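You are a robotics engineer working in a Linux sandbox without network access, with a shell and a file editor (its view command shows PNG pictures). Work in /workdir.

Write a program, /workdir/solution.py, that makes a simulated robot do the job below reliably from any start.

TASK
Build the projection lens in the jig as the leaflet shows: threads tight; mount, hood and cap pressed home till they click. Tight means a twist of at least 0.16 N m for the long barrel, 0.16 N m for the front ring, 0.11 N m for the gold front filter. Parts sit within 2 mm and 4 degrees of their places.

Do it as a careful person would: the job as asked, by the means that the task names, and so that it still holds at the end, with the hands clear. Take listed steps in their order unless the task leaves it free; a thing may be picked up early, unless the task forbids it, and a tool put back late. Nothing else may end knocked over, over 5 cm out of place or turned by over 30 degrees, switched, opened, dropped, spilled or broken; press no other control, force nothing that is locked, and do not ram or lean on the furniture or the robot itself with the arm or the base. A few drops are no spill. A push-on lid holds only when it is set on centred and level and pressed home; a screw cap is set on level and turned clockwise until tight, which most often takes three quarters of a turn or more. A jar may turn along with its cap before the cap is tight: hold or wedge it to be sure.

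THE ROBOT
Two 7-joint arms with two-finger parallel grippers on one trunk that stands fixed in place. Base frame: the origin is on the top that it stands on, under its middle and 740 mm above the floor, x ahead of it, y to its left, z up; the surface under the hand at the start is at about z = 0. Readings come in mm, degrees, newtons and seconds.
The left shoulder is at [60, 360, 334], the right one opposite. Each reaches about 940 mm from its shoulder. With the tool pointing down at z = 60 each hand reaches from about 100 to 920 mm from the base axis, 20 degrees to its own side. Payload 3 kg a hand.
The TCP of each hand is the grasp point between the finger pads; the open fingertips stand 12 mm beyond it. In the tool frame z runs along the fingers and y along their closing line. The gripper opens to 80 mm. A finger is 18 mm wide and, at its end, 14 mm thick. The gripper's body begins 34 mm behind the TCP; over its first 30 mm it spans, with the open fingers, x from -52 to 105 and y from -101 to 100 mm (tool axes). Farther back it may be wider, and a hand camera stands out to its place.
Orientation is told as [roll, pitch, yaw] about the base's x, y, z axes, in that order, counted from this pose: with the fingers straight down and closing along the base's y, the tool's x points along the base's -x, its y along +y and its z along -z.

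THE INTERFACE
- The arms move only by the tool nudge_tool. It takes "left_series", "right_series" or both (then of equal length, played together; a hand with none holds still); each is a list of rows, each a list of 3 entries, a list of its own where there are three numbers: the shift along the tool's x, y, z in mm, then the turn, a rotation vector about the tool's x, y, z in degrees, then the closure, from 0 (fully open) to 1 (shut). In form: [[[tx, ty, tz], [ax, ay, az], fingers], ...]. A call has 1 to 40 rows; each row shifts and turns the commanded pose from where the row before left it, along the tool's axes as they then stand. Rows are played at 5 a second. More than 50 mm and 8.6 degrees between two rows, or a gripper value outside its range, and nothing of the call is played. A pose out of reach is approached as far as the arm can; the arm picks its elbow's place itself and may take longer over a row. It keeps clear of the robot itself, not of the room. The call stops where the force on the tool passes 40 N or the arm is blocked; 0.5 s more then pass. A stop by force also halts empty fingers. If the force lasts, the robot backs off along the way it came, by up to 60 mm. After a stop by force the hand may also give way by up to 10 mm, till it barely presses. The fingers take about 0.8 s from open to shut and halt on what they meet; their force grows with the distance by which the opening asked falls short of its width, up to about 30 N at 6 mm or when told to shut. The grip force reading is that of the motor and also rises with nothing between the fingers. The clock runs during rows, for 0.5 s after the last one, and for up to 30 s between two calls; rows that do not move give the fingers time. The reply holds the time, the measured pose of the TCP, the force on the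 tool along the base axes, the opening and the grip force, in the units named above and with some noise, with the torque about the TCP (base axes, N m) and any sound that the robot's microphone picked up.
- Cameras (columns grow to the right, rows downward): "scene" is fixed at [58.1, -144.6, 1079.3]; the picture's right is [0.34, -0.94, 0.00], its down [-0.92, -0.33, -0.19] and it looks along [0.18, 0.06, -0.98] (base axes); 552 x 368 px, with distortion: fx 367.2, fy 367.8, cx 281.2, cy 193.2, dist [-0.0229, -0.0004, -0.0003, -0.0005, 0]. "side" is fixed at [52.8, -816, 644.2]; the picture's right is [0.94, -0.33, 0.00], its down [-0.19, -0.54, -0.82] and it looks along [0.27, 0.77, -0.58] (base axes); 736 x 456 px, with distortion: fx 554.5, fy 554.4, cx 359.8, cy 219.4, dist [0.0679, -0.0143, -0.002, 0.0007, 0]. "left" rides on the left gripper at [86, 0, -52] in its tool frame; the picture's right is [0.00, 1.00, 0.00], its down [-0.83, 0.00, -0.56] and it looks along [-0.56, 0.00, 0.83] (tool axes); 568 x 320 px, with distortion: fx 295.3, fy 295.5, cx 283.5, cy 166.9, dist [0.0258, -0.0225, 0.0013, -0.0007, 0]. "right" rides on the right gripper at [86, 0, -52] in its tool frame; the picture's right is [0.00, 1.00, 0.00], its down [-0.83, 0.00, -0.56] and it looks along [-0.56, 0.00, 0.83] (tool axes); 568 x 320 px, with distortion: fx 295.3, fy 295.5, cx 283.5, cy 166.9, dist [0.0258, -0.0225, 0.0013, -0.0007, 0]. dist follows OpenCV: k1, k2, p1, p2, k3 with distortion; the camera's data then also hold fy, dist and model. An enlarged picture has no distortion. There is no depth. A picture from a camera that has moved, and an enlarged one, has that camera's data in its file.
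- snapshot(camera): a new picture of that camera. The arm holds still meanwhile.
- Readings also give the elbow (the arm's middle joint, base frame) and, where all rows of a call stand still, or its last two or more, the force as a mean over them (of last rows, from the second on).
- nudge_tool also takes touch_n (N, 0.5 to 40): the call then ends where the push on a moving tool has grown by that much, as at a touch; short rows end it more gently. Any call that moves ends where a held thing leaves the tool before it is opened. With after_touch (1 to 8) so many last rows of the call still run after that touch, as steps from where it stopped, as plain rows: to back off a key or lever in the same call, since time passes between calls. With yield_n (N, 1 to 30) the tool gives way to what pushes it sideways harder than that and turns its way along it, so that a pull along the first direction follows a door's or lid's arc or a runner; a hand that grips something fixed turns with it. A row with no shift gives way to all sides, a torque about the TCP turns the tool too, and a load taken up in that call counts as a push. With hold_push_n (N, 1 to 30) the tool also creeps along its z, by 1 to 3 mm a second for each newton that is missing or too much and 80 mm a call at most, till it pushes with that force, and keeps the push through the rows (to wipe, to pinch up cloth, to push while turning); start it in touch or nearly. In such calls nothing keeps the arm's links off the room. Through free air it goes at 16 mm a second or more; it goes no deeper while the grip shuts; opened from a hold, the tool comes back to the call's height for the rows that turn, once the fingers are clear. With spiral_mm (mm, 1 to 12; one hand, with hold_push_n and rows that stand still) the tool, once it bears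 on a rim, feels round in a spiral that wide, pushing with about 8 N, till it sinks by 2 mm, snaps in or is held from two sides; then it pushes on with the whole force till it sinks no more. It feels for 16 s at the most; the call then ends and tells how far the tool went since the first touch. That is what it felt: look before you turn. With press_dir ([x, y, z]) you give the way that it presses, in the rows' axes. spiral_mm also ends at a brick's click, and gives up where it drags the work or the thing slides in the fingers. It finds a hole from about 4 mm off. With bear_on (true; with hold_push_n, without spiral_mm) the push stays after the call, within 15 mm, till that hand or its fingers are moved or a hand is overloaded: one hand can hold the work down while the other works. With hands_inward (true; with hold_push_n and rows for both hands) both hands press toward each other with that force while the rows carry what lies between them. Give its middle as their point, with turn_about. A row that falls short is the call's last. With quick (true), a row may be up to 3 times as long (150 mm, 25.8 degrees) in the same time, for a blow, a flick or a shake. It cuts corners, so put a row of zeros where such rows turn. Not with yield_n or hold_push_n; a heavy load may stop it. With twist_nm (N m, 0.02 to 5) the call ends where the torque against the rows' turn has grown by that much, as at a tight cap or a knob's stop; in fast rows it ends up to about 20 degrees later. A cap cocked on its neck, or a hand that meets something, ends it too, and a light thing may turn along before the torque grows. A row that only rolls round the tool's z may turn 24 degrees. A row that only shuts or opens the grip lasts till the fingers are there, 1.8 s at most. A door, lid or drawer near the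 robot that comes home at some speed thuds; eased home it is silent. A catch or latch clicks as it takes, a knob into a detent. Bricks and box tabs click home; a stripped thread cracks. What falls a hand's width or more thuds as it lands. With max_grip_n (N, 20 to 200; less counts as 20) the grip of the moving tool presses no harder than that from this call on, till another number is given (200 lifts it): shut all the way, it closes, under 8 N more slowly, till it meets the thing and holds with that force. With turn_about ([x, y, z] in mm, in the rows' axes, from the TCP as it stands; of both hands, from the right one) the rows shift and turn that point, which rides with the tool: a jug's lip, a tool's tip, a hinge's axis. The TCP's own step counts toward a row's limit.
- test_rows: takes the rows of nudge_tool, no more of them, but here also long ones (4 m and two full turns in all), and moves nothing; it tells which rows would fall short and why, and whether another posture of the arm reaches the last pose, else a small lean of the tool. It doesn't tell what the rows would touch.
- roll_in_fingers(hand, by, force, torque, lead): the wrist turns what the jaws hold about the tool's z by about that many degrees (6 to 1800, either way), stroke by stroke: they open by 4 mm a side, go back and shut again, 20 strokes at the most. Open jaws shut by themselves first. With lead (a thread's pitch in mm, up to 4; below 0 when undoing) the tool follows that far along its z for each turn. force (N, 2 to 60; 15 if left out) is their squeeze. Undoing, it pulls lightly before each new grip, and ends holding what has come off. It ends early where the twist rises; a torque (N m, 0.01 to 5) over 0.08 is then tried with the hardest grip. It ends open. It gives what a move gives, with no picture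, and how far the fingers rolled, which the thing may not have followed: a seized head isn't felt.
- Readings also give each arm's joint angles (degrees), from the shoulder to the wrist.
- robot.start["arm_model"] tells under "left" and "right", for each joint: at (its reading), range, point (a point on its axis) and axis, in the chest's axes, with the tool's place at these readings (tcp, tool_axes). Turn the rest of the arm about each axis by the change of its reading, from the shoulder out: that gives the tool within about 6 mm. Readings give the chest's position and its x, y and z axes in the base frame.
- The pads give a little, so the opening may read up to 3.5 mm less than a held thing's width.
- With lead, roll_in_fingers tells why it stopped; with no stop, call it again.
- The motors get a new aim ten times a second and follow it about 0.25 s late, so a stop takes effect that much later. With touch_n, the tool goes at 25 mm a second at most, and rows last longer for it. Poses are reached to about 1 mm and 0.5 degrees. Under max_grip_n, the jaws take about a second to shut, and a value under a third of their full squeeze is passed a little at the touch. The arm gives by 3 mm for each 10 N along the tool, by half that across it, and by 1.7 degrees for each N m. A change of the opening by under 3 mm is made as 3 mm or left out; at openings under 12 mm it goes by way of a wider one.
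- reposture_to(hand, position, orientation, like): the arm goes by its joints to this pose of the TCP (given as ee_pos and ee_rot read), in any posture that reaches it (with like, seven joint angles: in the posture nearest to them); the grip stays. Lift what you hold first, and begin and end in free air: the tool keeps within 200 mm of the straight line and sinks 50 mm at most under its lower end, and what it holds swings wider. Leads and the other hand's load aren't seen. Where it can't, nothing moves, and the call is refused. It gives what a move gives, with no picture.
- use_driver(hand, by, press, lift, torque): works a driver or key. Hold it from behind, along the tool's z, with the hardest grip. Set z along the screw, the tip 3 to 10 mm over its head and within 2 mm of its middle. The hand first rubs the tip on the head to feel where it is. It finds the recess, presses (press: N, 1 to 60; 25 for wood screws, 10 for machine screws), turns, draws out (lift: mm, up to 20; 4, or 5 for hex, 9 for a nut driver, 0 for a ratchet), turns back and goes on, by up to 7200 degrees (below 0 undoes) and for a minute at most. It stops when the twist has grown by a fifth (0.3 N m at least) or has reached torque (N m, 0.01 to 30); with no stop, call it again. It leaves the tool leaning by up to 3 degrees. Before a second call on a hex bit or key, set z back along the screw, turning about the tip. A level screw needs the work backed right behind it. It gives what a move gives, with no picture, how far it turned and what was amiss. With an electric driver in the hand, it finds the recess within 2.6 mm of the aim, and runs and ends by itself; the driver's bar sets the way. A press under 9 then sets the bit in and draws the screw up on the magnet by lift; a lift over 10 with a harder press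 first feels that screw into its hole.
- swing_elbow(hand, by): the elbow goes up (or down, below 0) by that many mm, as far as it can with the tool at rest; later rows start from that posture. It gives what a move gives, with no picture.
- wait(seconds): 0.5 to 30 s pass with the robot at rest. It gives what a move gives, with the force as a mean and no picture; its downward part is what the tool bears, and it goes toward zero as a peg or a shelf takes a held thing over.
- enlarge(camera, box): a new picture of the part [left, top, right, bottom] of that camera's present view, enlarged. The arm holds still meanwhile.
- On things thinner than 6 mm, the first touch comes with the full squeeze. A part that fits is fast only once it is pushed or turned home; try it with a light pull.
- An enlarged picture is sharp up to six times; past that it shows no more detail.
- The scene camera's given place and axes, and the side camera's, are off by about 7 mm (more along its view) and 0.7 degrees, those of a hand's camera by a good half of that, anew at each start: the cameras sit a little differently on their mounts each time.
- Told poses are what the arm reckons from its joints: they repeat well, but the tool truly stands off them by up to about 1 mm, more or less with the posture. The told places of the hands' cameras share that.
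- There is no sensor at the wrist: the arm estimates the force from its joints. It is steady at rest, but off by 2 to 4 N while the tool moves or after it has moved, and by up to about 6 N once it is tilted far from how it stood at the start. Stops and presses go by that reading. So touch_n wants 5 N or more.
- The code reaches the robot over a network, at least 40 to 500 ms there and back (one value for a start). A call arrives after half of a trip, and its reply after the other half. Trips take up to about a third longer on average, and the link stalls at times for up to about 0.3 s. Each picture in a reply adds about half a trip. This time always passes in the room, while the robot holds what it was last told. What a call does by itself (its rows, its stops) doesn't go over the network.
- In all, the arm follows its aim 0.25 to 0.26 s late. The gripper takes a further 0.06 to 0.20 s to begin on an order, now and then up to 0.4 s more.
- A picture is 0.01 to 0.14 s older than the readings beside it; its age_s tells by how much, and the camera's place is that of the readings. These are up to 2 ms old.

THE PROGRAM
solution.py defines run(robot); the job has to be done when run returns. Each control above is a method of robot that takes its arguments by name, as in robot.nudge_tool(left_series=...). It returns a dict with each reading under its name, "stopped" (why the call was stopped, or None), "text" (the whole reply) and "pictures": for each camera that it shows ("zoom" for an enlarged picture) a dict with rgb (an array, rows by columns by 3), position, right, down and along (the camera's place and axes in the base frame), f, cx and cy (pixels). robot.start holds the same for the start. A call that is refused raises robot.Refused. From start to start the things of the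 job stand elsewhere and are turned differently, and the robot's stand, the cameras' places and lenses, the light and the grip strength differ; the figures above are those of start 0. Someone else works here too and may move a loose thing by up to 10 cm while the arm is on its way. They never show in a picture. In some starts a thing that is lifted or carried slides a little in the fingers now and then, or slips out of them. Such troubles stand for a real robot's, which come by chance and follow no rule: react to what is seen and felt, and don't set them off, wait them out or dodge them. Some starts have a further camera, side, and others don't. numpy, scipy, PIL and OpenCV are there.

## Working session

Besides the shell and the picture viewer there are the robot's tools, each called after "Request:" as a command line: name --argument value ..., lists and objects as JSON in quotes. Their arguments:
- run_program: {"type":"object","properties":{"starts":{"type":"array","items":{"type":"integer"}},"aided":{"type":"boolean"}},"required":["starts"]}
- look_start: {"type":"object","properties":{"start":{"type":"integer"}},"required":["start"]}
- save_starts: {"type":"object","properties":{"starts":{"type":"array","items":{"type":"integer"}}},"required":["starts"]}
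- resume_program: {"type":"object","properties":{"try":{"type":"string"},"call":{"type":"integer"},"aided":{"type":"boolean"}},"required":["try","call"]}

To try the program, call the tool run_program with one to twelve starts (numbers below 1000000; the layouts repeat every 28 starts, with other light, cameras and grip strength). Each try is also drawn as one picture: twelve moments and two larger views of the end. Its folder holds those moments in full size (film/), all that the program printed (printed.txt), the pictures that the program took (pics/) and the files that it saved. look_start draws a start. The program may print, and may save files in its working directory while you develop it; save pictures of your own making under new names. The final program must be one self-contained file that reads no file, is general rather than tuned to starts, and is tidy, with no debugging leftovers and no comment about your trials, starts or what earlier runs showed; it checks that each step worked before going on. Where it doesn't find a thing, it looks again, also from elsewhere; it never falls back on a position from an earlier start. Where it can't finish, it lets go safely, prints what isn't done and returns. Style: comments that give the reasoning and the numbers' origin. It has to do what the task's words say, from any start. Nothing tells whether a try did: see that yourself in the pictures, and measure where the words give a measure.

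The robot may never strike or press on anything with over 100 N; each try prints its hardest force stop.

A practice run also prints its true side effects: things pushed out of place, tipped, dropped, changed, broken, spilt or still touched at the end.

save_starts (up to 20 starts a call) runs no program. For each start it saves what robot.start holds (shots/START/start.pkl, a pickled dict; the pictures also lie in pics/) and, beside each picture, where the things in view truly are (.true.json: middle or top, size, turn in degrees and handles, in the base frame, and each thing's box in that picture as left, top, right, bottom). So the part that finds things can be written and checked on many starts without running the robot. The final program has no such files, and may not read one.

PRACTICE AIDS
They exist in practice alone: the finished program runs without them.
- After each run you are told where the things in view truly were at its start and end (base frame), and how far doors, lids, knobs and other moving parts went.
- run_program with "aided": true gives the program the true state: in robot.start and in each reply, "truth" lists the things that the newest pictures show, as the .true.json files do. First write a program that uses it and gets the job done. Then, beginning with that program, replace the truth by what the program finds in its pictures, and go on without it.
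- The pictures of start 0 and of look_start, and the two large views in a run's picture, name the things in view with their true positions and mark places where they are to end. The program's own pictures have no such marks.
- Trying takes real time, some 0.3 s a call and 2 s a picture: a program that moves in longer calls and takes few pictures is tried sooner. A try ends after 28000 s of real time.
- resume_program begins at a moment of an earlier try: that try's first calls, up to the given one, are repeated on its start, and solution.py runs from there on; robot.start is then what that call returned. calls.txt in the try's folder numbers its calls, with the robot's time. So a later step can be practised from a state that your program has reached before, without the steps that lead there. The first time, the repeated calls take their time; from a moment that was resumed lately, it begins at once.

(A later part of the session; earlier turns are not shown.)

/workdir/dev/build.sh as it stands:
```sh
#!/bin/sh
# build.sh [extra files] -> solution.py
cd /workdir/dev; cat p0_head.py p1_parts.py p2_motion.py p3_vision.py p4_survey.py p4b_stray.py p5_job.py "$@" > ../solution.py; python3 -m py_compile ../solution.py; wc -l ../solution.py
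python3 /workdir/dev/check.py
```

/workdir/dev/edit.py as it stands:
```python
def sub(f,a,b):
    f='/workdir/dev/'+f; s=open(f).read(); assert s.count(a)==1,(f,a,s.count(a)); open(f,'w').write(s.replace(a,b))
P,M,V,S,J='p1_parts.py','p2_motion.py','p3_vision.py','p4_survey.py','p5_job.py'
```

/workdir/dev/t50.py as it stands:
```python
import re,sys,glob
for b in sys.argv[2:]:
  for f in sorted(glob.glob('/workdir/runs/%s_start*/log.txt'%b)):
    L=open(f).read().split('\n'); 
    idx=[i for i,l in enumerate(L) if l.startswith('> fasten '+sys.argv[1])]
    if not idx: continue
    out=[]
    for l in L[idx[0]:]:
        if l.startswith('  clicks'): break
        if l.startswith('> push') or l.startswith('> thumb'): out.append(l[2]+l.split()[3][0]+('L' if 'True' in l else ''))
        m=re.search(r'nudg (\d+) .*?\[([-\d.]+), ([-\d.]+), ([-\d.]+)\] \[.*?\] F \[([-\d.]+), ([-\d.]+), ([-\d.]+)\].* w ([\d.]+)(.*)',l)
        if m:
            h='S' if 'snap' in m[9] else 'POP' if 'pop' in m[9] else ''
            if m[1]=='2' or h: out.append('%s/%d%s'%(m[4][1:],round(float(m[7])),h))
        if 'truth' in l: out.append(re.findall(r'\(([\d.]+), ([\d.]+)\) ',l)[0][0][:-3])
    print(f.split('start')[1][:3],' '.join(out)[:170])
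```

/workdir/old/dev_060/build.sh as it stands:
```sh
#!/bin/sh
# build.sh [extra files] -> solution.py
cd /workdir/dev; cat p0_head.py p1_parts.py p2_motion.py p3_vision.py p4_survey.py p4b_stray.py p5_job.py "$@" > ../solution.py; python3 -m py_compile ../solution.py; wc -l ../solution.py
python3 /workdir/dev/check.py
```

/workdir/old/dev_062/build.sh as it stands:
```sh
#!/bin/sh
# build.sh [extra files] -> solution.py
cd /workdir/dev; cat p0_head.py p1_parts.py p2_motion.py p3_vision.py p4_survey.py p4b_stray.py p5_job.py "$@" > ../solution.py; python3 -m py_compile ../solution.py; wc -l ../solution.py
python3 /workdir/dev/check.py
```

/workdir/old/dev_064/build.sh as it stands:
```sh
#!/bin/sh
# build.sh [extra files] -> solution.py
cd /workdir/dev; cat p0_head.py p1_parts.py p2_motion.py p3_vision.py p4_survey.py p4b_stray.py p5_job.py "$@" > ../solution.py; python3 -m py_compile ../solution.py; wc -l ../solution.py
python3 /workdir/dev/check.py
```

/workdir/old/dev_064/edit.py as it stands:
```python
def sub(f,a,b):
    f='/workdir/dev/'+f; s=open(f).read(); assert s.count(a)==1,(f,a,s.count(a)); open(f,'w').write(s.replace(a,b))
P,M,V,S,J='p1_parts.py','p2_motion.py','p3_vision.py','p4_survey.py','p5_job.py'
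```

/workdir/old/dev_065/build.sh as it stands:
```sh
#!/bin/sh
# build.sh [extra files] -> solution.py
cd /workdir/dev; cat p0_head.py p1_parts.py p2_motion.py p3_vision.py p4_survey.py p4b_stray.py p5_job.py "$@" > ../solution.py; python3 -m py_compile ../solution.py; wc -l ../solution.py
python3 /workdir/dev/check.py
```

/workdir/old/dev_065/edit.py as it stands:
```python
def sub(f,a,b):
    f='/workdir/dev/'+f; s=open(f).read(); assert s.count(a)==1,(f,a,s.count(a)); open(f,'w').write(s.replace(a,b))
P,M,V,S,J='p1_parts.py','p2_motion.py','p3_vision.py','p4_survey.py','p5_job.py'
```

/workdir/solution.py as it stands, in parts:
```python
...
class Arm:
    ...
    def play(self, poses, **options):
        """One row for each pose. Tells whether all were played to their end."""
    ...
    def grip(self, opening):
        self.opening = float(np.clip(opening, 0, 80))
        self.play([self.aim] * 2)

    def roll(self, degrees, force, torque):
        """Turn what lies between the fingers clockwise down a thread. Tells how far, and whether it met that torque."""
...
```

Request:
run_program --starts '[274,276,277,278,279,280,281,282,283,284,285,286]' --aided true

```text
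start 274: the program ran to its end; ended at 1392 s after 758 calls; force stops 0; side effects: none; picture: runs/069_start274/film.png
truly, at the start (base frame, mm): gold lens cell middle [360.0, 181.0, 8.0], turned -77.0 degrees; spacer ring middle [458.0, 105.0, 7.0], turned 69.0 degrees; red lens cell middle [310.0, 416.0, 8.0], turned 165.0 degrees; aperture stop middle [175.0, 100.0, 7.0], turned -46.0 degrees; green lens cell middle [432.0, 247.0, 8.0], turned -33.0 degrees; spacer ring middle [282.0, 25.0, 7.0], turned 1.0 degrees; blue lens cell middle [496.0, -68.0, 8.0], turned -60.0 degrees; aperture ring middle [181.0, -161.0, 8.0], turned -88.0 degrees; orange trim ring middle [174.0, -298.0, 6.0], turned 74.0 degrees; ribbed focus ring middle [519.0, -240.0, 22.0], turned -174.0 degrees; square lens mount middle [233.0, 251.0, 10.0], turned 110.0 degrees; long barrel middle [491.0, -378.0, 25.0], turned 177.0 degrees; front ring middle [314.0, -248.0, 10.0], turned 12.0 degrees; gold front filter middle [430.0, -289.0, 7.0], turned 48.0 degrees; lens hood middle [475.0, -148.0, 14.0], turned -85.0 degrees; white lens cap middle [376.0, -410.0, 8.0], turned 56.0 degrees
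truly, at the end (base frame, mm): gold lens cell middle [390.0, -20.0, 34.0], turned -121.0 degrees; spacer ring middle [390.0, -20.0, 88.0], turned 6.0 degrees; red lens cell middle [390.0, -20.0, 56.0], turned -7.0 degrees; aperture stop middle [390.0, -20.0, 67.0], turned -70.0 degrees; green lens cell middle [390.0, -20.0, 77.0], turned -98.0 degrees; spacer ring middle [390.0, -20.0, 45.0], turned -68.0 degrees; blue lens cell middle [390.0, -20.0, 99.0], turned -53.0 degrees; aperture ring middle [390.0, -20.0, 35.0], turned -110.0 degrees; orange trim ring middle [390.0, -20.0, 49.0], turned -15.0 degrees; ribbed focus ring middle [390.0, -20.0, 76.0], turned -180.0 degrees; square lens mount middle [390.0, -20.0, 20.0], turned 1.0 degrees; long barrel middle [390.0, -20.0, 65.0], turned -54.0 degrees; front ring middle [390.0, -20.0, 109.0], turned -22.0 degrees; gold front filter middle [390.0, -20.0, 123.0], turned 31.0 degrees; lens hood middle [390.0, -20.0, 134.0], turned -126.0 degrees; white lens cap middle [390.0, -20.0, 149.0], turned 69.0 degrees
the red cell is not where it was seen; looking again
The lens is built.
calls 758 time 1391.7 MB 332

start 276: the program ran to its end; ended at 1072 s after 580 calls; force stops 0; side effects: none; picture: runs/069_start276/film.png
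truly, at the start (base frame, mm): gold lens cell middle [370.0, 145.0, 8.0], turned 13.0 degrees; spacer ring middle [237.0, -9.0, 7.0], turned 99.0 degrees; red lens cell middle [189.0, 105.0, 8.0], turned 134.0 degrees; aperture stop middle [408.0, 222.0, 7.0], turned 8.0 degrees; green lens cell middle [207.0, 339.0, 8.0], turned -62.0 degrees; spacer ring middle [403.0, 343.0, 7.0], turned -22.0 degrees; blue lens cell middle [460.0, -96.0, 8.0], turned 74.0 degrees; aperture ring middle [456.0, 70.0, 8.0], turned -47.0 degrees; orange trim ring middle [93.0, -62.0, 6.0], turned 101.0 degrees; ribbed focus ring middle [323.0, -157.0, 22.0], turned -41.0 degrees; square lens mount middle [318.0, 248.0, 10.0], turned 14.0 degrees; long barrel middle [445.0, -230.0, 25.0], turned -104.0 degrees; front ring middle [160.0, -252.0, 10.0], turned 78.0 degrees; gold front filter middle [244.0, -253.0, 7.0], turned 33.0 degrees; lens hood middle [331.0, -287.0, 14.0], turned -168.0 degrees; white lens cap middle [560.0, -326.0, 8.0], turned 126.0 degrees
truly, at the end (base frame, mm): gold lens cell middle [340.0, 30.0, 34.0], turned -44.0 degrees; spacer ring middle [340.0, 30.0, 45.0], turned -17.0 degrees; red lens cell middle [340.0, 30.0, 56.0], turned 104.0 degrees; aperture stop middle [340.0, 30.0, 66.0], turned -68.0 degrees; green lens cell middle [340.0, 30.0, 77.0], turned -123.0 degrees; spacer ring middle [340.0, 30.0, 88.0], turned -108.0 degrees; blue lens cell middle [340.0, 30.0, 99.0], turned -69.0 degrees; aperture ring middle [340.0, 30.0, 35.0], turned -177.0 degrees; orange trim ring middle [340.0, 30.0, 49.0], turned 13.0 degrees; ribbed focus ring middle [340.0, 30.0, 76.0], turned -74.0 degrees; square lens mount middle [340.0, 30.0, 20.0],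 turned -89.0 degrees; long barrel middle [340.0, 30.0, 65.0], turned 5.0 degrees; front ring middle [340.0, 30.0, 109.0], turned 8.0 degrees; gold front filter middle [340.0, 30.0, 123.0], turned 40.0 degrees; lens hood middle [340.0, 30.0, 134.0], turned -173.0 degrees; white lens cap middle [340.0, 30.0, 149.0], turned 140.0 degrees
The lens is built.
calls 580 time 1071.9 MB 332

start 277: the program ran to its end; ended at 1289 s after 902 calls; force stops 0; side effects: none; picture: runs/069_start277/film.png
truly, at the start (base frame, mm): gold lens cell middle [511.0, 192.0, 8.0], turned -63.0 degrees; spacer ring middle [349.0, 92.0, 7.0], turned 8.0 degrees; red lens cell middle [468.0, 368.0, 8.0], turned -77.0 degrees; aperture stop middle [277.0, -137.0, 7.0], turned -17.0 degrees; green lens cell middle [309.0, 312.0, 8.0], turned 87.0 degrees; spacer ring middle [515.0, -18.0, 7.0], turned 58.0 degrees; blue lens cell middle [430.0, 153.0, 8.0], turned -141.0 degrees; aperture ring middle [230.0, -400.0, 8.0], turned -53.0 degrees; orange trim ring middle [145.0, -59.0, 6.0], turned 117.0 degrees; ribbed focus ring middle [501.0, -399.0, 22.0], turned 157.0 degrees; square lens mount middle [330.0, 201.0, 10.0], turned 80.0 degrees; long barrel middle [448.0, -156.0, 25.0], turned -6.0 degrees; front ring middle [523.0, -244.0, 10.0], turned -146.0 degrees; gold front filter middle [208.0, -309.0, 7.0], turned -89.0 degrees; lens hood middle [350.0, -429.0, 14.0], turned 12.0 degrees; white lens cap middle [348.0, -262.0, 8.0], turned -75.0 degrees
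truly, at the end (base frame, mm): gold lens cell middle [390.0, -20.0, 34.0], turned -172.0 degrees; spacer ring middle [390.0, -20.0, 45.0], turned -33.0 degrees; red lens cell middle [390.0, -20.0, 56.0], turned -177.0 degrees; aperture stop middle [390.0, -20.0, 66.0], turned -50.0 degrees; green lens cell middle [390.0, -20.0, 77.0], turned 22.0 degrees; spacer ring middle [390.0, -20.0, 88.0], turned -113.0 degrees; blue lens cell middle [390.0, -20.0, 99.0], turned 177.0 degrees; aperture ring middle [390.0, -20.0, 35.0], turned 80.0 degrees; orange trim ring middle [390.0, -20.0, 49.0], turned 35.0 degrees; ribbed focus ring middle [390.0, -20.0, 76.0], turned 162.0 degrees; square lens mount middle [390.0, -20.0, 20.0], turned 1.0 degrees; long barrel middle [390.0, -20.0, 65.0], turned -86.0 degrees; front ring middle [390.0, -20.0, 109.0], turned -166.0 degrees; gold front filter middle [390.0, -20.0, 123.0], turned -123.0 degrees; lens hood middle [390.0, -20.0, 134.0], turned 45.0 degrees; white lens cap middle [390.0, -20.0, 149.0], turned -92.0 degrees
The lens is built.
calls 902 time 1289.2 MB 332

start 278: the program ran to its end; ended at 1192 s after 702 calls; force stops 1, the hardest at 40 N; side effects: none; picture: runs/069_start278/film.png
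truly, at the start (base frame, mm): gold lens cell middle [100.0, -7.0, 8.0], turned -11.0 degrees; spacer ring middle [217.0, 245.0, 7.0], turned -36.0 degrees; red lens cell middle [310.0, 254.0, 8.0], turned -121.0 degrees; aperture stop middle [450.0, -6.0, 7.0], turned 102.0 degrees; green lens cell middle [443.0, 69.0, 8.0], turned -25.0 degrees; spacer ring middle [337.0, 111.0, 7.0], turned -104.0 degrees; blue lens cell middle [239.0, 125.0, 8.0], turned -131.0 degrees; aperture ring middle [211.0, 32.0, 8.0], turned 78.0 degrees; orange trim ring middle [233.0, -231.0, 6.0], turned 132.0 degrees; ribbed focus ring middle [521.0, -236.0, 22.0], turned -39.0 degrees; square lens mount middle [124.0, 128.0, 10.0], turned -35.0 degrees; long barrel middle [474.0, -419.0, 25.0], turned -5.0 degrees; front ring middle [138.0, -88.0, 10.0], turned -126.0 degrees; gold front filter middle [288.0, -148.0, 7.0], turned 96.0 degrees; lens hood middle [405.0, -210.0, 14.0], turned -25.0 degrees; white lens cap middle [312.0, -380.0, 8.0], turned -173.0 degrees
truly, at the end (base frame, mm): gold lens cell middle [340.0, -20.0, 34.0], turned -89.0 degrees; spacer ring middle [340.0, -20.0, 88.0], turned -140.0 degrees; red lens cell middle [340.0, -20.0, 56.0], turned 165.0 degrees; aperture stop middle [340.0, -20.0, 67.0], turned 160.0 degrees; green lens cell middle [340.0, -20.0, 77.0], turned 2.0 degrees; spacer ring middle [340.0, -20.0, 45.0], turned 180.0 degrees; blue lens cell middle [340.0, -20.0, 99.0], turned -75.0 degrees; aperture ring middle [340.0, -20.0, 35.0], turned 4.0 degrees; orange trim ring middle [340.0, -20.0, 49.0], turned 104.0 degrees; ribbed focus ring middle [340.0, -20.0, 76.0], turned -46.0 degrees; square lens mount middle [340.0, -20.0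, 20.0], turned -89.0 degrees; long barrel middle [340.0, -20.0, 65.0], turned -81.0 degrees; front ring middle [340.0, -20.0, 109.0], turned -153.0 degrees; gold front filter middle [340.0, -20.0, 123.0], turned 50.0 degrees; lens hood middle [340.0, -20.0, 134.0], turned -44.0 degrees; white lens cap middle [340.0, -20.0, 149.0], turned 168.0 degrees
the blue cell catches 6.2 mm above its place; looking again
The lens is built.
calls 702 time 1192.2 MB 332

start 279: the program ran to its end; ended at 1209 s after 701 calls; force stops 0; side effects: none; picture: runs/069_start279/film.png
truly, at the start (base frame, mm): gold lens cell middle [518.0, 2.0, 8.0], turned 148.0 degrees; spacer ring middle [334.0, 205.0, 7.0], turned -98.0 degrees; red lens cell middle [503.0, 224.0, 8.0], turned -52.0 degrees; aperture stop middle [265.0, 73.0, 7.0], turned -126.0 degrees; green lens cell middle [403.0, 356.0, 8.0], turned 143.0 degrees; spacer ring middle [500.0, 354.0, 7.0], turned 47.0 degrees; blue lens cell middle [227.0, 203.0, 8.0], turned -119.0 degrees; aperture ring middle [360.0, -54.0, 8.0], turned 51.0 degrees; orange trim ring middle [398.0, -252.0, 6.0], turned -35.0 degrees; ribbed focus ring middle [515.0, -120.0, 22.0], turned 18.0 degrees; square lens mount middle [552.0, 455.0, 10.0], turned 112.0 degrees; long barrel middle [494.0, -265.0, 25.0], turned -81.0 degrees; front ring middle [287.0, -244.0, 10.0], turned 22.0 degrees; gold front filter middle [343.0, -159.0, 7.0], turned -68.0 degrees; lens hood middle [507.0, 138.0, 14.0], turned -167.0 degrees; white lens cap middle [270.0, -72.0, 8.0], turned -81.0 degrees
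truly, at the end (base frame, mm): gold lens cell middle [390.0, 80.0, 34.0], turned 43.0 degrees; spacer ring middle [390.0, 80.0, 45.0], turned -144.0 degrees; red lens cell middle [390.0, 80.0, 56.0], turned -153.0 degrees; aperture stop middle [390.0, 80.0, 67.0], turned -115.0 degrees; green lens cell middle [390.0, 80.0, 77.0], turned 70.0 degrees; spacer ring middle [390.0, 80.0, 88.0], turned -20.0 degrees; blue lens cell middle [390.0, 80.0, 99.0], turned -162.0 degrees; aperture ring middle [390.0, 80.0, 35.0], turned 9.0 degrees; orange trim ring middle [390.0, 80.0, 49.0], turned -52.0 degrees; ribbed focus ring middle [390.0, 80.0, 76.0], turned 38.0 degrees; square lens mount middle [390.0, 80.0, 20.0], turned -89.0 degrees; long barrel middle [390.0, 80.0, 65.0], turned -92.0 degrees; front ring middle [390.0, 80.0, 109.0], turned 21.0 degrees; gold front filter middle [390.0, 80.0, 123.0], turned -96.0 degrees; lens hood middle [390.0, 80.0, 134.0], turned 80.0 degrees; white lens cap middle [390.0, 80.0, 149.0], turned -97.0 degrees
the square mount is no longer in the hand; looking again
The lens is built.
calls 701 time 1208.6 MB 332

start 280: the program ran to its end; ended at 1202 s after 899 calls; force stops 0; side effects: none; picture: runs/069_start280/film.png
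truly, at the start (base frame, mm): gold lens cell middle [562.0, 285.0, 8.0], turned -54.0 degrees; spacer ring middle [241.0, 339.0, 7.0], turned -113.0 degrees; red lens cell middle [257.0, 126.0, 8.0], turned 122.0 degrees; aperture stop middle [426.0, 222.0, 7.0], turned 176.0 degrees; green lens cell middle [423.0, 120.0, 8.0], turned 1.0 degrees; spacer ring middle [449.0, 333.0, 7.0], turned -62.0 degrees; blue lens cell middle [501.0, 208.0, 8.0], turned -94.0 degrees; aperture ring middle [294.0, -163.0, 8.0], turned 2.0 degrees; orange trim ring middle [501.0, -157.0, 6.0], turned 3.0 degrees; ribbed focus ring middle [381.0, -413.0, 22.0], turned 17.0 degrees; square lens mount middle [336.0, 267.0, 10.0], turned 5.0 degrees; long barrel middle [129.0, -74.0, 25.0], turned 36.0 degrees; front ring middle [185.0, -275.0, 10.0], turned 172.0 degrees; gold front filter middle [402.0, -247.0, 7.0], turned -144.0 degrees; lens hood middle [617.0, -376.0, 14.0], turned 122.0 degrees; white lens cap middle [407.0, -155.0, 8.0], turned -84.0 degrees
truly, at the end (base frame, mm): gold lens cell middle [390.0, -20.0, 34.0], turned -117.0 degrees; red lens cell middle [390.0, -20.0, 56.0], turned 71.0 degrees; aperture stop middle [390.0, -20.0, 66.0], turned 94.0 degrees; green lens cell middle [390.0, -20.0, 77.0], turned -58.0 degrees; spacer ring middle [390.0, -20.0, 45.0], turned -152.0 degrees; blue lens cell middle [390.0, -20.0, 99.0], turned -165.0 degrees; aperture ring middle [390.0, -20.0, 35.0], turned -48.0 degrees; orange trim ring middle [390.0, -20.0, 49.0], turned 42.0 degrees; ribbed focus ring middle [390.0, -20.0, 76.0], turned 33.0 degrees; square lens mount middle [390.0, -20.0, 20.0], turned -91.0 degrees; long barrel middle [390.0, -20.0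, 65.0], turned 80.0 degrees; front ring middle [390.0, -20.0, 109.0], turned 65.0 degrees; gold front filter middle [390.0, -20.0, 123.0], turned -164.0 degrees; lens hood middle [390.0, -20.0, 134.0], turned -154.0 degrees; white lens cap middle [390.0, -20.0, 149.0], turned -108.0 degrees
the long barrel is no longer in the hand; looking again
the lens hood is no longer in the hand; looking again
The lens is built.
calls 899 time 1202.2 MB 332

start 281: the program ran to its end; ended at 1024 s after 541 calls; force stops 0; side effects: none; picture: runs/069_start281/film.png
truly, at the start (base frame, mm): gold lens cell middle [499.0, -115.0, 8.0], turned 147.0 degrees; spacer ring middle [106.0, 223.0, 7.0], turned -19.0 degrees; red lens cell middle [331.0, 89.0, 8.0], turned -134.0 degrees; aperture stop middle [491.0, 0.0, 7.0], turned -178.0 degrees; green lens cell middle [342.0, 402.0, 8.0], turned -21.0 degrees; spacer ring middle [456.0, 147.0, 7.0], turned 116.0 degrees; blue lens cell middle [245.0, -42.0, 8.0], turned 14.0 degrees; aperture ring middle [183.0, -180.0, 8.0], turned -24.0 degrees; orange trim ring middle [404.0, -303.0, 6.0], turned 71.0 degrees; ribbed focus ring middle [373.0, -144.0, 22.0], turned -136.0 degrees; square lens mount middle [570.0, 256.0, 10.0], turned 143.0 degrees; long barrel middle [503.0, -316.0, 25.0], turned -79.0 degrees; front ring middle [277.0, -271.0, 10.0], turned -57.0 degrees; gold front filter middle [176.0, -31.0, 7.0], turned 6.0 degrees; lens hood middle [501.0, -205.0, 14.0], turned 34.0 degrees; white lens cap middle [332.0, -419.0, 8.0], turned 83.0 degrees
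truly, at the end (base frame, mm): gold lens cell middle [390.0, -20.0, 34.0], turned 46.0 degrees; spacer ring middle [390.0, -20.0, 88.0], turned 81.0 degrees; red lens cell middle [390.0, -20.0, 56.0], turned -171.0 degrees; aperture stop middle [390.0, -20.0, 66.0], turned -164.0 degrees; green lens cell middle [390.0, -20.0, 77.0], turned -122.0 degrees; spacer ring middle [390.0, -20.0, 45.0], turned 71.0 degrees; blue lens cell middle [390.0, -20.0, 99.0], turned -89.0 degrees; aperture ring middle [390.0, -20.0, 35.0], turned -50.0 degrees; orange trim ring middle [390.0, -20.0, 49.0], turned 50.0 degrees; ribbed focus ring middle [391.0, -21.0, 76.0], turned -155.0 degrees; square lens mount middle [390.0, -20.0, 20.0], turned 91.0 degrees; long barrel middle [390.0, -20.0, 65.0], turned -88.0 degrees; front ring middle [390.0, -20.0, 109.0], turned -82.0 degrees; gold front filter middle [390.0, -20.0, 123.0], turned -18.0 degrees; lens hood middle [390.0, -20.0, 134.0], turned 54.0 degrees; white lens cap middle [390.0, -20.0, 149.0], turned 113.0 degrees
The lens is built.
calls 541 time 1024.5 MB 332

start 282: the program ran to its end; ended at 1434 s after 715 calls; force stops 0; side effects: none; picture: runs/069_start282/film.png
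truly, at the start (base frame, mm): gold lens cell middle [334.0, 260.0, 8.0], turned 49.0 degrees; spacer ring middle [300.0, 43.0, 7.0], turned -113.0 degrees; red lens cell middle [272.0, -70.0, 8.0], turned 149.0 degrees; aperture stop middle [251.0, 298.0, 7.0], turned 6.0 degrees; green lens cell middle [320.0, 173.0, 8.0], turned 71.0 degrees; spacer ring middle [467.0, 265.0, 7.0], turned -29.0 degrees; blue lens cell middle [490.0, 97.0, 8.0], turned 140.0 degrees; aperture ring middle [440.0, -295.0, 8.0], turned 68.0 degrees; orange trim ring middle [516.0, -76.0, 6.0], turned -52.0 degrees; ribbed focus ring middle [433.0, -179.0, 22.0], turned 81.0 degrees; square lens mount middle [242.0, 124.0, 10.0], turned -159.0 degrees; long barrel middle [224.0, -256.0, 25.0], turned -50.0 degrees; front ring middle [277.0, -150.0, 10.0], turned 73.0 degrees; gold front filter middle [188.0, -72.0, 7.0], turned 124.0 degrees; lens hood middle [421.0, -456.0, 14.0], turned -10.0 degrees; white lens cap middle [564.0, -344.0, 8.0], turned -102.0 degrees
truly, at the end (base frame, mm): gold lens cell middle [390.0, -20.0, 34.0], turned -147.0 degrees; spacer ring middle [390.0, -20.0, 45.0], turned 150.0 degrees; red lens cell middle [390.0, -20.0, 56.0], turned 140.0 degrees; aperture stop middle [390.0, -20.0, 67.0], turned -47.0 degrees; green lens cell middle [390.0, -20.0, 77.0], turned 19.0 degrees; spacer ring middle [390.0, -20.0, 88.0], turned -105.0 degrees; blue lens cell middle [390.0, -20.0, 99.0], turned 34.0 degrees; aperture ring middle [390.0, -20.0, 35.0], turned 50.0 degrees; orange trim ring middle [390.0, -20.0, 49.0], turned -24.0 degrees; ribbed focus ring middle [391.0, -20.0, 76.0], turned 64.0 degrees; square lens mount middle [390.0, -20.0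, 20.0], turned -179.0 degrees; long barrel middle [390.0, -20.0, 65.0], turned -94.0 degrees; front ring middle [390.0, -20.0, 109.0], turned 24.0 degrees; gold front filter middle [390.0, -20.0, 123.0], turned 61.0 degrees; lens hood middle [390.0, -20.0, 134.0], turned 6.0 degrees; white lens cap middle [390.0, -20.0, 149.0], turned -86.0 degrees
the gold cell is not where it was seen; looking again
The lens is built.
calls 715 time 1433.4 MB 332

start 283: the program ran to its end; ended at 1599 s after 1038 calls; force stops 0; side effects: none; picture: runs/069_start283/film.png
truly, at the start (base frame, mm): gold lens cell middle [291.0, 167.0, 8.0], turned 32.0 degrees; spacer ring middle [400.0, 173.0, 7.0], turned 25.0 degrees; red lens cell middle [254.0, 7.0, 8.0], turned 144.0 degrees; aperture stop middle [257.0, 266.0, 7.0], turned 164.0 degrees; green lens cell middle [383.0, 329.0, 8.0], turned -102.0 degrees; spacer ring middle [439.0, 261.0, 7.0], turned 88.0 degrees; blue lens cell middle [504.0, 30.0, 8.0], turned 18.0 degrees; aperture ring middle [167.0, -90.0, 8.0], turned 89.0 degrees; orange trim ring middle [282.0, -128.0, 6.0], turned -177.0 degrees; ribbed focus ring middle [513.0, -77.0, 22.0], turned 171.0 degrees; square lens mount middle [180.0, 159.0, 10.0], turned 131.0 degrees; long barrel middle [552.0, -369.0, 25.0], turned -132.0 degrees; front ring middle [396.0, -149.0, 10.0], turned -87.0 degrees; gold front filter middle [414.0, -260.0, 7.0], turned -73.0 degrees; lens hood middle [164.0, -257.0, 14.0], turned -29.0 degrees; white lens cap middle [320.0, -379.0, 8.0], turned -55.0 degrees
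truly, at the end (base frame, mm): gold lens cell middle [390.0, -20.0, 34.0], turned -15.0 degrees; spacer ring middle [390.0, -20.0, 45.0], turned -34.0 degrees; red lens cell middle [390.0, -20.0, 56.0], turned 70.0 degrees; aperture stop middle [390.0, -20.0, 66.0], turned 40.0 degrees; green lens cell middle [390.0, -20.0, 77.0], turned 127.0 degrees; spacer ring middle [390.0, -20.0, 88.0], turned -28.0 degrees; blue lens cell middle [390.0, -20.0, 99.0], turned -97.0 degrees; aperture ring middle [390.0, -20.0, 35.0], turned 8.0 degrees; orange trim ring middle [390.0, -20.0, 49.0], turned 74.0 degrees; ribbed focus ring middle [390.0, -21.0, 76.0], turned -138.0 degrees; square lens mount middle [390.0, -20.0, 20.0], turned 91.0 degrees; long barrel middle [390.0, -20.0, 65.0], turned -94.0 degrees; front ring middle [390.0, -20.0, 109.0], turned -125.0 degrees; gold front filter middle [390.0, -20.0, 123.0], turned -92.0 degrees; lens hood middle [390.0, -20.0, 134.0], turned -159.0 degrees; white lens cap middle [390.0, -20.0, 149.0], turned -43.0 degrees
the red cell is no longer in the hand; looking again
the spacer ring catches 2.6 mm above its place; looking again
the spacer ring is not where it was seen; looking again
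the orange trim ring catches 68.7 mm above its place; looking again
the front ring is no longer in the hand; looking again
The lens is built.
calls 1038 time 1598.7 MB 473

start 284: the program ran to its end; ended at 1039 s after 718 calls; force stops 0; side effects: none; picture: runs/069_start284/film.png
truly, at the start (base frame, mm): gold lens cell middle [292.0, 384.0, 8.0], turned -88.0 degrees; spacer ring middle [361.0, 271.0, 7.0], turned 135.0 degrees; red lens cell middle [329.0, -128.0, 8.0], turned 174.0 degrees; aperture stop middle [255.0, 59.0, 7.0], turned 134.0 degrees; green lens cell middle [350.0, 177.0, 8.0], turned 80.0 degrees; spacer ring middle [465.0, 77.0, 7.0], turned -150.0 degrees; blue lens cell middle [104.0, 160.0, 8.0], turned -92.0 degrees; aperture ring middle [222.0, 203.0, 8.0], turned -171.0 degrees; orange trim ring middle [389.0, -219.0, 6.0], turned 148.0 degrees; ribbed focus ring middle [507.0, -30.0, 22.0], turned -56.0 degrees; square lens mount middle [210.0, -66.0, 10.0], turned 91.0 degrees; long barrel middle [623.0, -316.0, 25.0], turned -176.0 degrees; front ring middle [288.0, -213.0, 10.0], turned -137.0 degrees; gold front filter middle [395.0, -325.0, 7.0], turned 138.0 degrees; lens hood middle [489.0, -149.0, 14.0], turned -174.0 degrees; white lens cap middle [173.0, -201.0, 8.0], turned 36.0 degrees
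truly, at the end (base frame, mm): gold lens cell middle [390.0, -21.0, 34.0], turned -113.0 degrees; spacer ring middle [390.0, -20.0, 88.0], turned 53.0 degrees; red lens cell middle [390.0, -20.0, 56.0], turned 174.0 degrees; aperture stop middle [390.0, -20.0, 66.0], turned 76.0 degrees; green lens cell middle [390.0, -20.0, 77.0], turned 9.0 degrees; spacer ring middle [390.0, -20.0, 45.0], turned 174.0 degrees; blue lens cell middle [390.0, -20.0, 99.0], turned -174.0 degrees; aperture ring middle [390.0, -20.0, 35.0], turned 108.0 degrees; orange trim ring middle [390.0, -20.0, 49.0], turned 111.0 degrees; ribbed focus ring middle [390.0, -20.0, 76.0], turned -38.0 degrees; square lens mount middle [390.0, -20.0, 20.0], turned 0.0 degrees; long barrel middle [390.0, -20.0, 65.0], turned -102.0 degrees; front ring middle [390.0, -20.0, 109.0], turned -176.0 degrees; gold front filter middle [390.0, -20.0, 123.0], turned 136.0 degrees; lens hood middle [390.0, -20.0, 134.0], turned -154.0 degrees; white lens cap middle [390.0, -20.0, 149.0], turned 24.0 degrees
the long barrel is not where it was seen; looking again
The lens is built.
calls 718 time 1039.4 MB 332

start 285: the program ran to its end; ended at 1041 s after 688 calls; force stops 0; side effects: none; picture: runs/069_start285/film.png
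truly, at the start (base frame, mm): gold lens cell middle [229.0, -87.0, 8.0], turned -90.0 degrees; spacer ring middle [562.0, 160.0, 7.0], turned 148.0 degrees; red lens cell middle [430.0, 59.0, 8.0], turned 163.0 degrees; aperture stop middle [375.0, -4.0, 7.0], turned 90.0 degrees; green lens cell middle [523.0, 35.0, 8.0], turned 75.0 degrees; spacer ring middle [349.0, 310.0, 7.0], turned -61.0 degrees; blue lens cell middle [191.0, -150.0, 8.0], turned -160.0 degrees; aperture ring middle [520.0, -321.0, 8.0], turned 0.0 degrees; orange trim ring middle [269.0, -203.0, 6.0], turned -150.0 degrees; ribbed focus ring middle [503.0, -149.0, 22.0], turned -88.0 degrees; square lens mount middle [314.0, 176.0, 10.0], turned -9.0 degrees; long barrel middle [550.0, -536.0, 25.0], turned -131.0 degrees; front ring middle [451.0, -503.0, 10.0], turned -92.0 degrees; gold front filter middle [285.0, -371.0, 7.0], turned -166.0 degrees; lens hood middle [432.0, -339.0, 14.0], turned 39.0 degrees; white lens cap middle [328.0, -467.0, 8.0], turned -133.0 degrees
truly, at the end (base frame, mm): gold lens cell middle [390.0, -120.0, 34.0], turned -139.0 degrees; spacer ring middle [390.0, -120.0, 45.0], turned 56.0 degrees; red lens cell middle [390.0, -120.0, 56.0], turned 105.0 degrees; aperture stop middle [390.0, -120.0, 67.0], turned 38.0 degrees; green lens cell middle [390.0, -120.0, 77.0], turned -71.0 degrees; spacer ring middle [390.0, -120.0, 88.0], turned -151.0 degrees; blue lens cell middle [390.0, -120.0, 99.0], turned 171.0 degrees; aperture ring middle [390.0, -120.0, 35.0], turned 16.0 degrees; orange trim ring middle [390.0, -119.0, 49.0], turned -151.0 degrees; ribbed focus ring middle [390.0, -120.0, 76.0], turned -49.0 degrees; square lens mount middle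 [390.0, -120.0, 20.0], turned -89.0 degrees; long barrel middle [390.0, -120.0, 65.0], turned -108.0 degrees; front ring middle [390.0, -120.0, 109.0], turned -92.0 degrees; gold front filter middle [390.0, -120.0, 123.0], turned 125.0 degrees; lens hood middle [390.0, -120.0, 134.0], turned 35.0 degrees; white lens cap middle [390.0, -120.0, 149.0], turned -112.0 degrees
The lens is built.
calls 688 time 1041.2 MB 332

start 286: the program ran to its end; ended at 1354 s after 801 calls; force stops 0; side effects: none; picture: runs/069_start286/film.png
truly, at the start (base frame, mm): gold lens cell middle [244.0, 8.0, 8.0], turned 155.0 degrees; spacer ring middle [103.0, 158.0, 7.0], turned 28.0 degrees; red lens cell middle [436.0, 188.0, 8.0], turned 126.0 degrees; aperture stop middle [465.0, 43.0, 7.0], turned 97.0 degrees; green lens cell middle [506.0, 120.0, 8.0], turned 15.0 degrees; spacer ring middle [499.0, -80.0, 7.0], turned -110.0 degrees; blue lens cell middle [396.0, 85.0, 8.0], turned -2.0 degrees; aperture ring middle [489.0, -233.0, 8.0], turned -24.0 degrees; orange trim ring middle [466.0, -455.0, 6.0], turned 12.0 degrees; ribbed focus ring middle [183.0, -244.0, 22.0], turned 20.0 degrees; square lens mount middle [259.0, -99.0, 10.0], turned -20.0 degrees; long barrel middle [458.0, -359.0, 25.0], turned -153.0 degrees; front ring middle [319.0, -248.0, 10.0], turned -82.0 degrees; gold front filter middle [329.0, -331.0, 7.0], turned -124.0 degrees; lens hood middle [496.0, -538.0, 14.0], turned -4.0 degrees; white lens cap middle [349.0, -476.0, 8.0], turned 153.0 degrees
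truly, at the end (base frame, mm): gold lens cell middle [390.0, -120.0, 34.0], turned 99.0 degrees; red lens cell middle [390.0, -120.0, 56.0], turned 76.0 degrees; aperture stop middle [390.0, -120.0, 67.0], turned 68.0 degrees; green lens cell middle [391.0, -120.0, 77.0], turned -43.0 degrees; spacer ring middle [390.0, -120.0, 45.0], turned -52.0 degrees; blue lens cell middle [390.0, -120.0, 99.0], turned -41.0 degrees; aperture ring middle [390.0, -119.0, 35.0], turned 6.0 degrees; orange trim ring middle [390.0, -120.0, 49.0], turned -20.0 degrees; ribbed focus ring middle [390.0, -120.0, 76.0], turned 1.0 degrees; square lens mount middle [390.0, -120.0, 20.0], turned -89.0 degrees; long barrel middle [390.0, -120.0, 65.0], turned -109.0 degrees; front ring middle [390.0, -120.0, 109.0], turned -127.0 degrees; gold front filter middle [390.0, -120.0, 123.0], turned -136.0 degrees; lens hood middle [390.0, -120.0, 134.0], turned 11.0 degrees; white lens cap middle [390.0, -120.0, 149.0], turned -145.0 degrees
the spacer ring is no longer in the hand; looking again
the white cap is no longer in the hand; looking again
The lens is built.
calls 801 time 1353.6 MB 332
```

```bash
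cd /workdir; python3 dev/t50.py 'white cap' 069; n=$(grep -n "force on the tool passed" runs/069_start278/log.txt | head -1 | cut -d: -f1); sed -n "$((n-22)),$((n+6))p" runs/069_start278/log.txt | sed "s/^ *//; s/ t[0-9]* / /; s/nudg //; s/, / /g; s/  */ /g; s/T (.*) w/w/" | cut -c1-130; cp -r dev old/dev_069; dev/build.sh
```

```text
274 tw 78.4/0 78.4/0 69.1/13S 69.3/0 78.3/-2 78.3/-2 plL 44.9/2 44.7/15S 44.8/0 44.8/0 142
276 tw 78.2/0 78.2/0 68.9/14S 69.1/2 77.8/-1 77.9/-1 96.5/0 142
277 tw 78.5/2 78.5/2 69.1/14S 69.2/3 79.2/2 79.1/2 96.8/2 142
278 tw 77.8/1 78.0/1 69.3/14S 69.4/1 78.3/-1 78.3/-1 97.4/0 142
279 tw 78.5/0 78.5/0 69.2/14S 69.3/0 78.1/0 78.0/0 97.1/-2 142
280 tw 78.5/0 78.5/0 68.9/17S 69.0/2 77.9/1 78.8/0 96.7/0 142
281 tw 78.5/1 78.5/1 69.5/14S 69.7/1 77.7/0 77.7/0 96.3/-1 142
282 tw 78.4/0 78.3/0 69.0/18S 69.2/0 78.1/1 78.0/1 96.5/0 142
283 tw 78.2/0 78.2/0 69.0/17S 69.1/1 78.0/-1 78.0/-1 96.9/-2 142
284 tw 78.1/1 78.1/1 68.9/15S 69.0/2 78.3/0 78.2/1 97.1/0 142
285 tw 78.4/1 78.7/-1 68.7/11S 68.8/0 78.1/-1 78.1/-1 97.0/0 142
286 tw 78.3/1 78.3/1 69.2/24S 69.3/2 77.5/1 77.5/1 plL 44.2/2 44.3/10S 44.3/2 44.3/1 142
#277 r 12 [339.6 -19.4 121.3] [0.1 0.3 135.4] F [-0.4 -0.5 -1.0] w 39.10 
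truth spacer ring (340.00 -20.00 111.00) (104.00 118.00) yaw -20.00 tilt 0 rel [0.7 0.1 10.3]
#279 r 3 [339.6 -19.4 107.7] [-0.2 -0.1 135.4] F [-0.3 -0.8 0.3] w 39.10 
#280 r 11 {'touch_n': 5.0} [340.9 -19.9 98.8] [0.0 -0.3 50.7] F [0.3 -0.3 0.5] w 39.10 stopped in row 11 (right hand): the force o
#281 r 2 [340.8 -19.9 98.8] [0.0 -0.3 50.7] F [0.2 -0.1 0.2] w 55.10 
> inspect R spacer ring 81.50
#282 r 2 [340.8 -19.9 135.6] [0.0 -0.3 50.7] F [1.0 -0.9 -2.1] w 55.10 
truth spacer ring (340.00 -20.00 89.00) (81.00 96.00) yaw -105.00 tilt 0 rel [0.8 0.6 46.6]
fit spacer ring [340.5 -20.0 81.2 -0.0] 0.81 misfit 0.79
< inspect True
> fasten spacer ring
clicks 1
> put_on blue cell
> take_if_free <blue cell [237.2 123.3 0.0 0.0]>
> approach <blue cell [237.2 123.3 0.0 0.0]>
#285 r 18 [500.0 -479.9 350.1] [-0.1 0.2 0.3] F [0.1 -0.7 0.4] w 55.10 
#287 l 20 [235.8 123.4 57.1] [-0.1 -0.2 -105.1] F [0.7 -0.4 0.7] w 55.00 j86,38 TW105 
< approach (L [237.2 123.3 17.5 -105.0 0.0])
truth blue lens cell (239.00 125.00 8.00) (0.00 17.00) yaw -131.00 tilt 0 rel [2.5 2.8 49.1]
fit blue cell [239.2 124.9 -0.1 0.0] 0.74 misfit 0.70
#289 l 2 [239.4 124.4 43.9] [-0.1 -0.2 -105.1] F [0.2 -0.8 1.5] w 55.00 j89,38 TW110 
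#290 l 11 {'touch_n': 10.0} [239.6 124.6 17.7] [0.3 0.0 -105.1] F [0.6 -1.3 0.7] w 55.00 j97,38 TW118 
#291 l 2 [239.6 124.6 17.7] [0.2 0.4 -105.0] F [-0.2 0.5 1.7] w 39.00 j96,38 TW118 stopped in row 1 (left hand): the force on the 
#292 l 4 [239.8 125.1 47.8] [0.2 0.3 -105.1] F [0.2 -1.5 -0.6] w 38.50 j88,37 TW109 
< take_if_free True
hold [0.1 -0.0 17.8] 105.00 0
truth blue lens cell (240.00 126.00 31.00) (22.00 39.00) yaw -134.00 tilt 0 rel [0.8 -0.1 16.8]
> lower blue cell
#295 l 14 [340.9 -20.8 130.8] [-0.1 0.1 -58.5] F [0.1 0.5 0.5] w 38.50 j66,56 TW99 
1737 ../solution.py
undefined set() set() unused ['run']
```

```bash
cd /workdir; cat > /tmp/e3.py <<'EOF'
exec(open('/workdir/dev/edit.py').read())
sub(M,'''        self.opening = float(np.clip(opening, 0, 80))
        self.play([self.aim] * 2)
''','''        self.opening = float(np.clip(opening, 0, 80))
        if not self.play([self.aim] * 2):           # a stop by force halts the fingers too
            self.play([self.aim] * 2)
''')
EOF
python3 /tmp/e3.py && dev/build.sh; awk 'length>128' solution.py | wc -l; tail -12 solution.py; md5sum solution.py
```

```text
1738 ../solution.py
undefined set() set() unused ['run']
0
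            self.park(self.working)


def run(robot):
    job = Job(robot)
    for stage in (job.build, job.withdraw):
        try:
            stage()
        except Exception as trouble:        # whatever went wrong, the hands still let go and withdraw
            print(f"Stopped: {trouble}.")
    left = [part.name for part in STEPS[job.done:]]
    print("Not done: " + ", ".join(left) + "." if left else "The lens is built.")
53c2498e0e99bfa8d0b8f34e8fef77ee  solution.py
```

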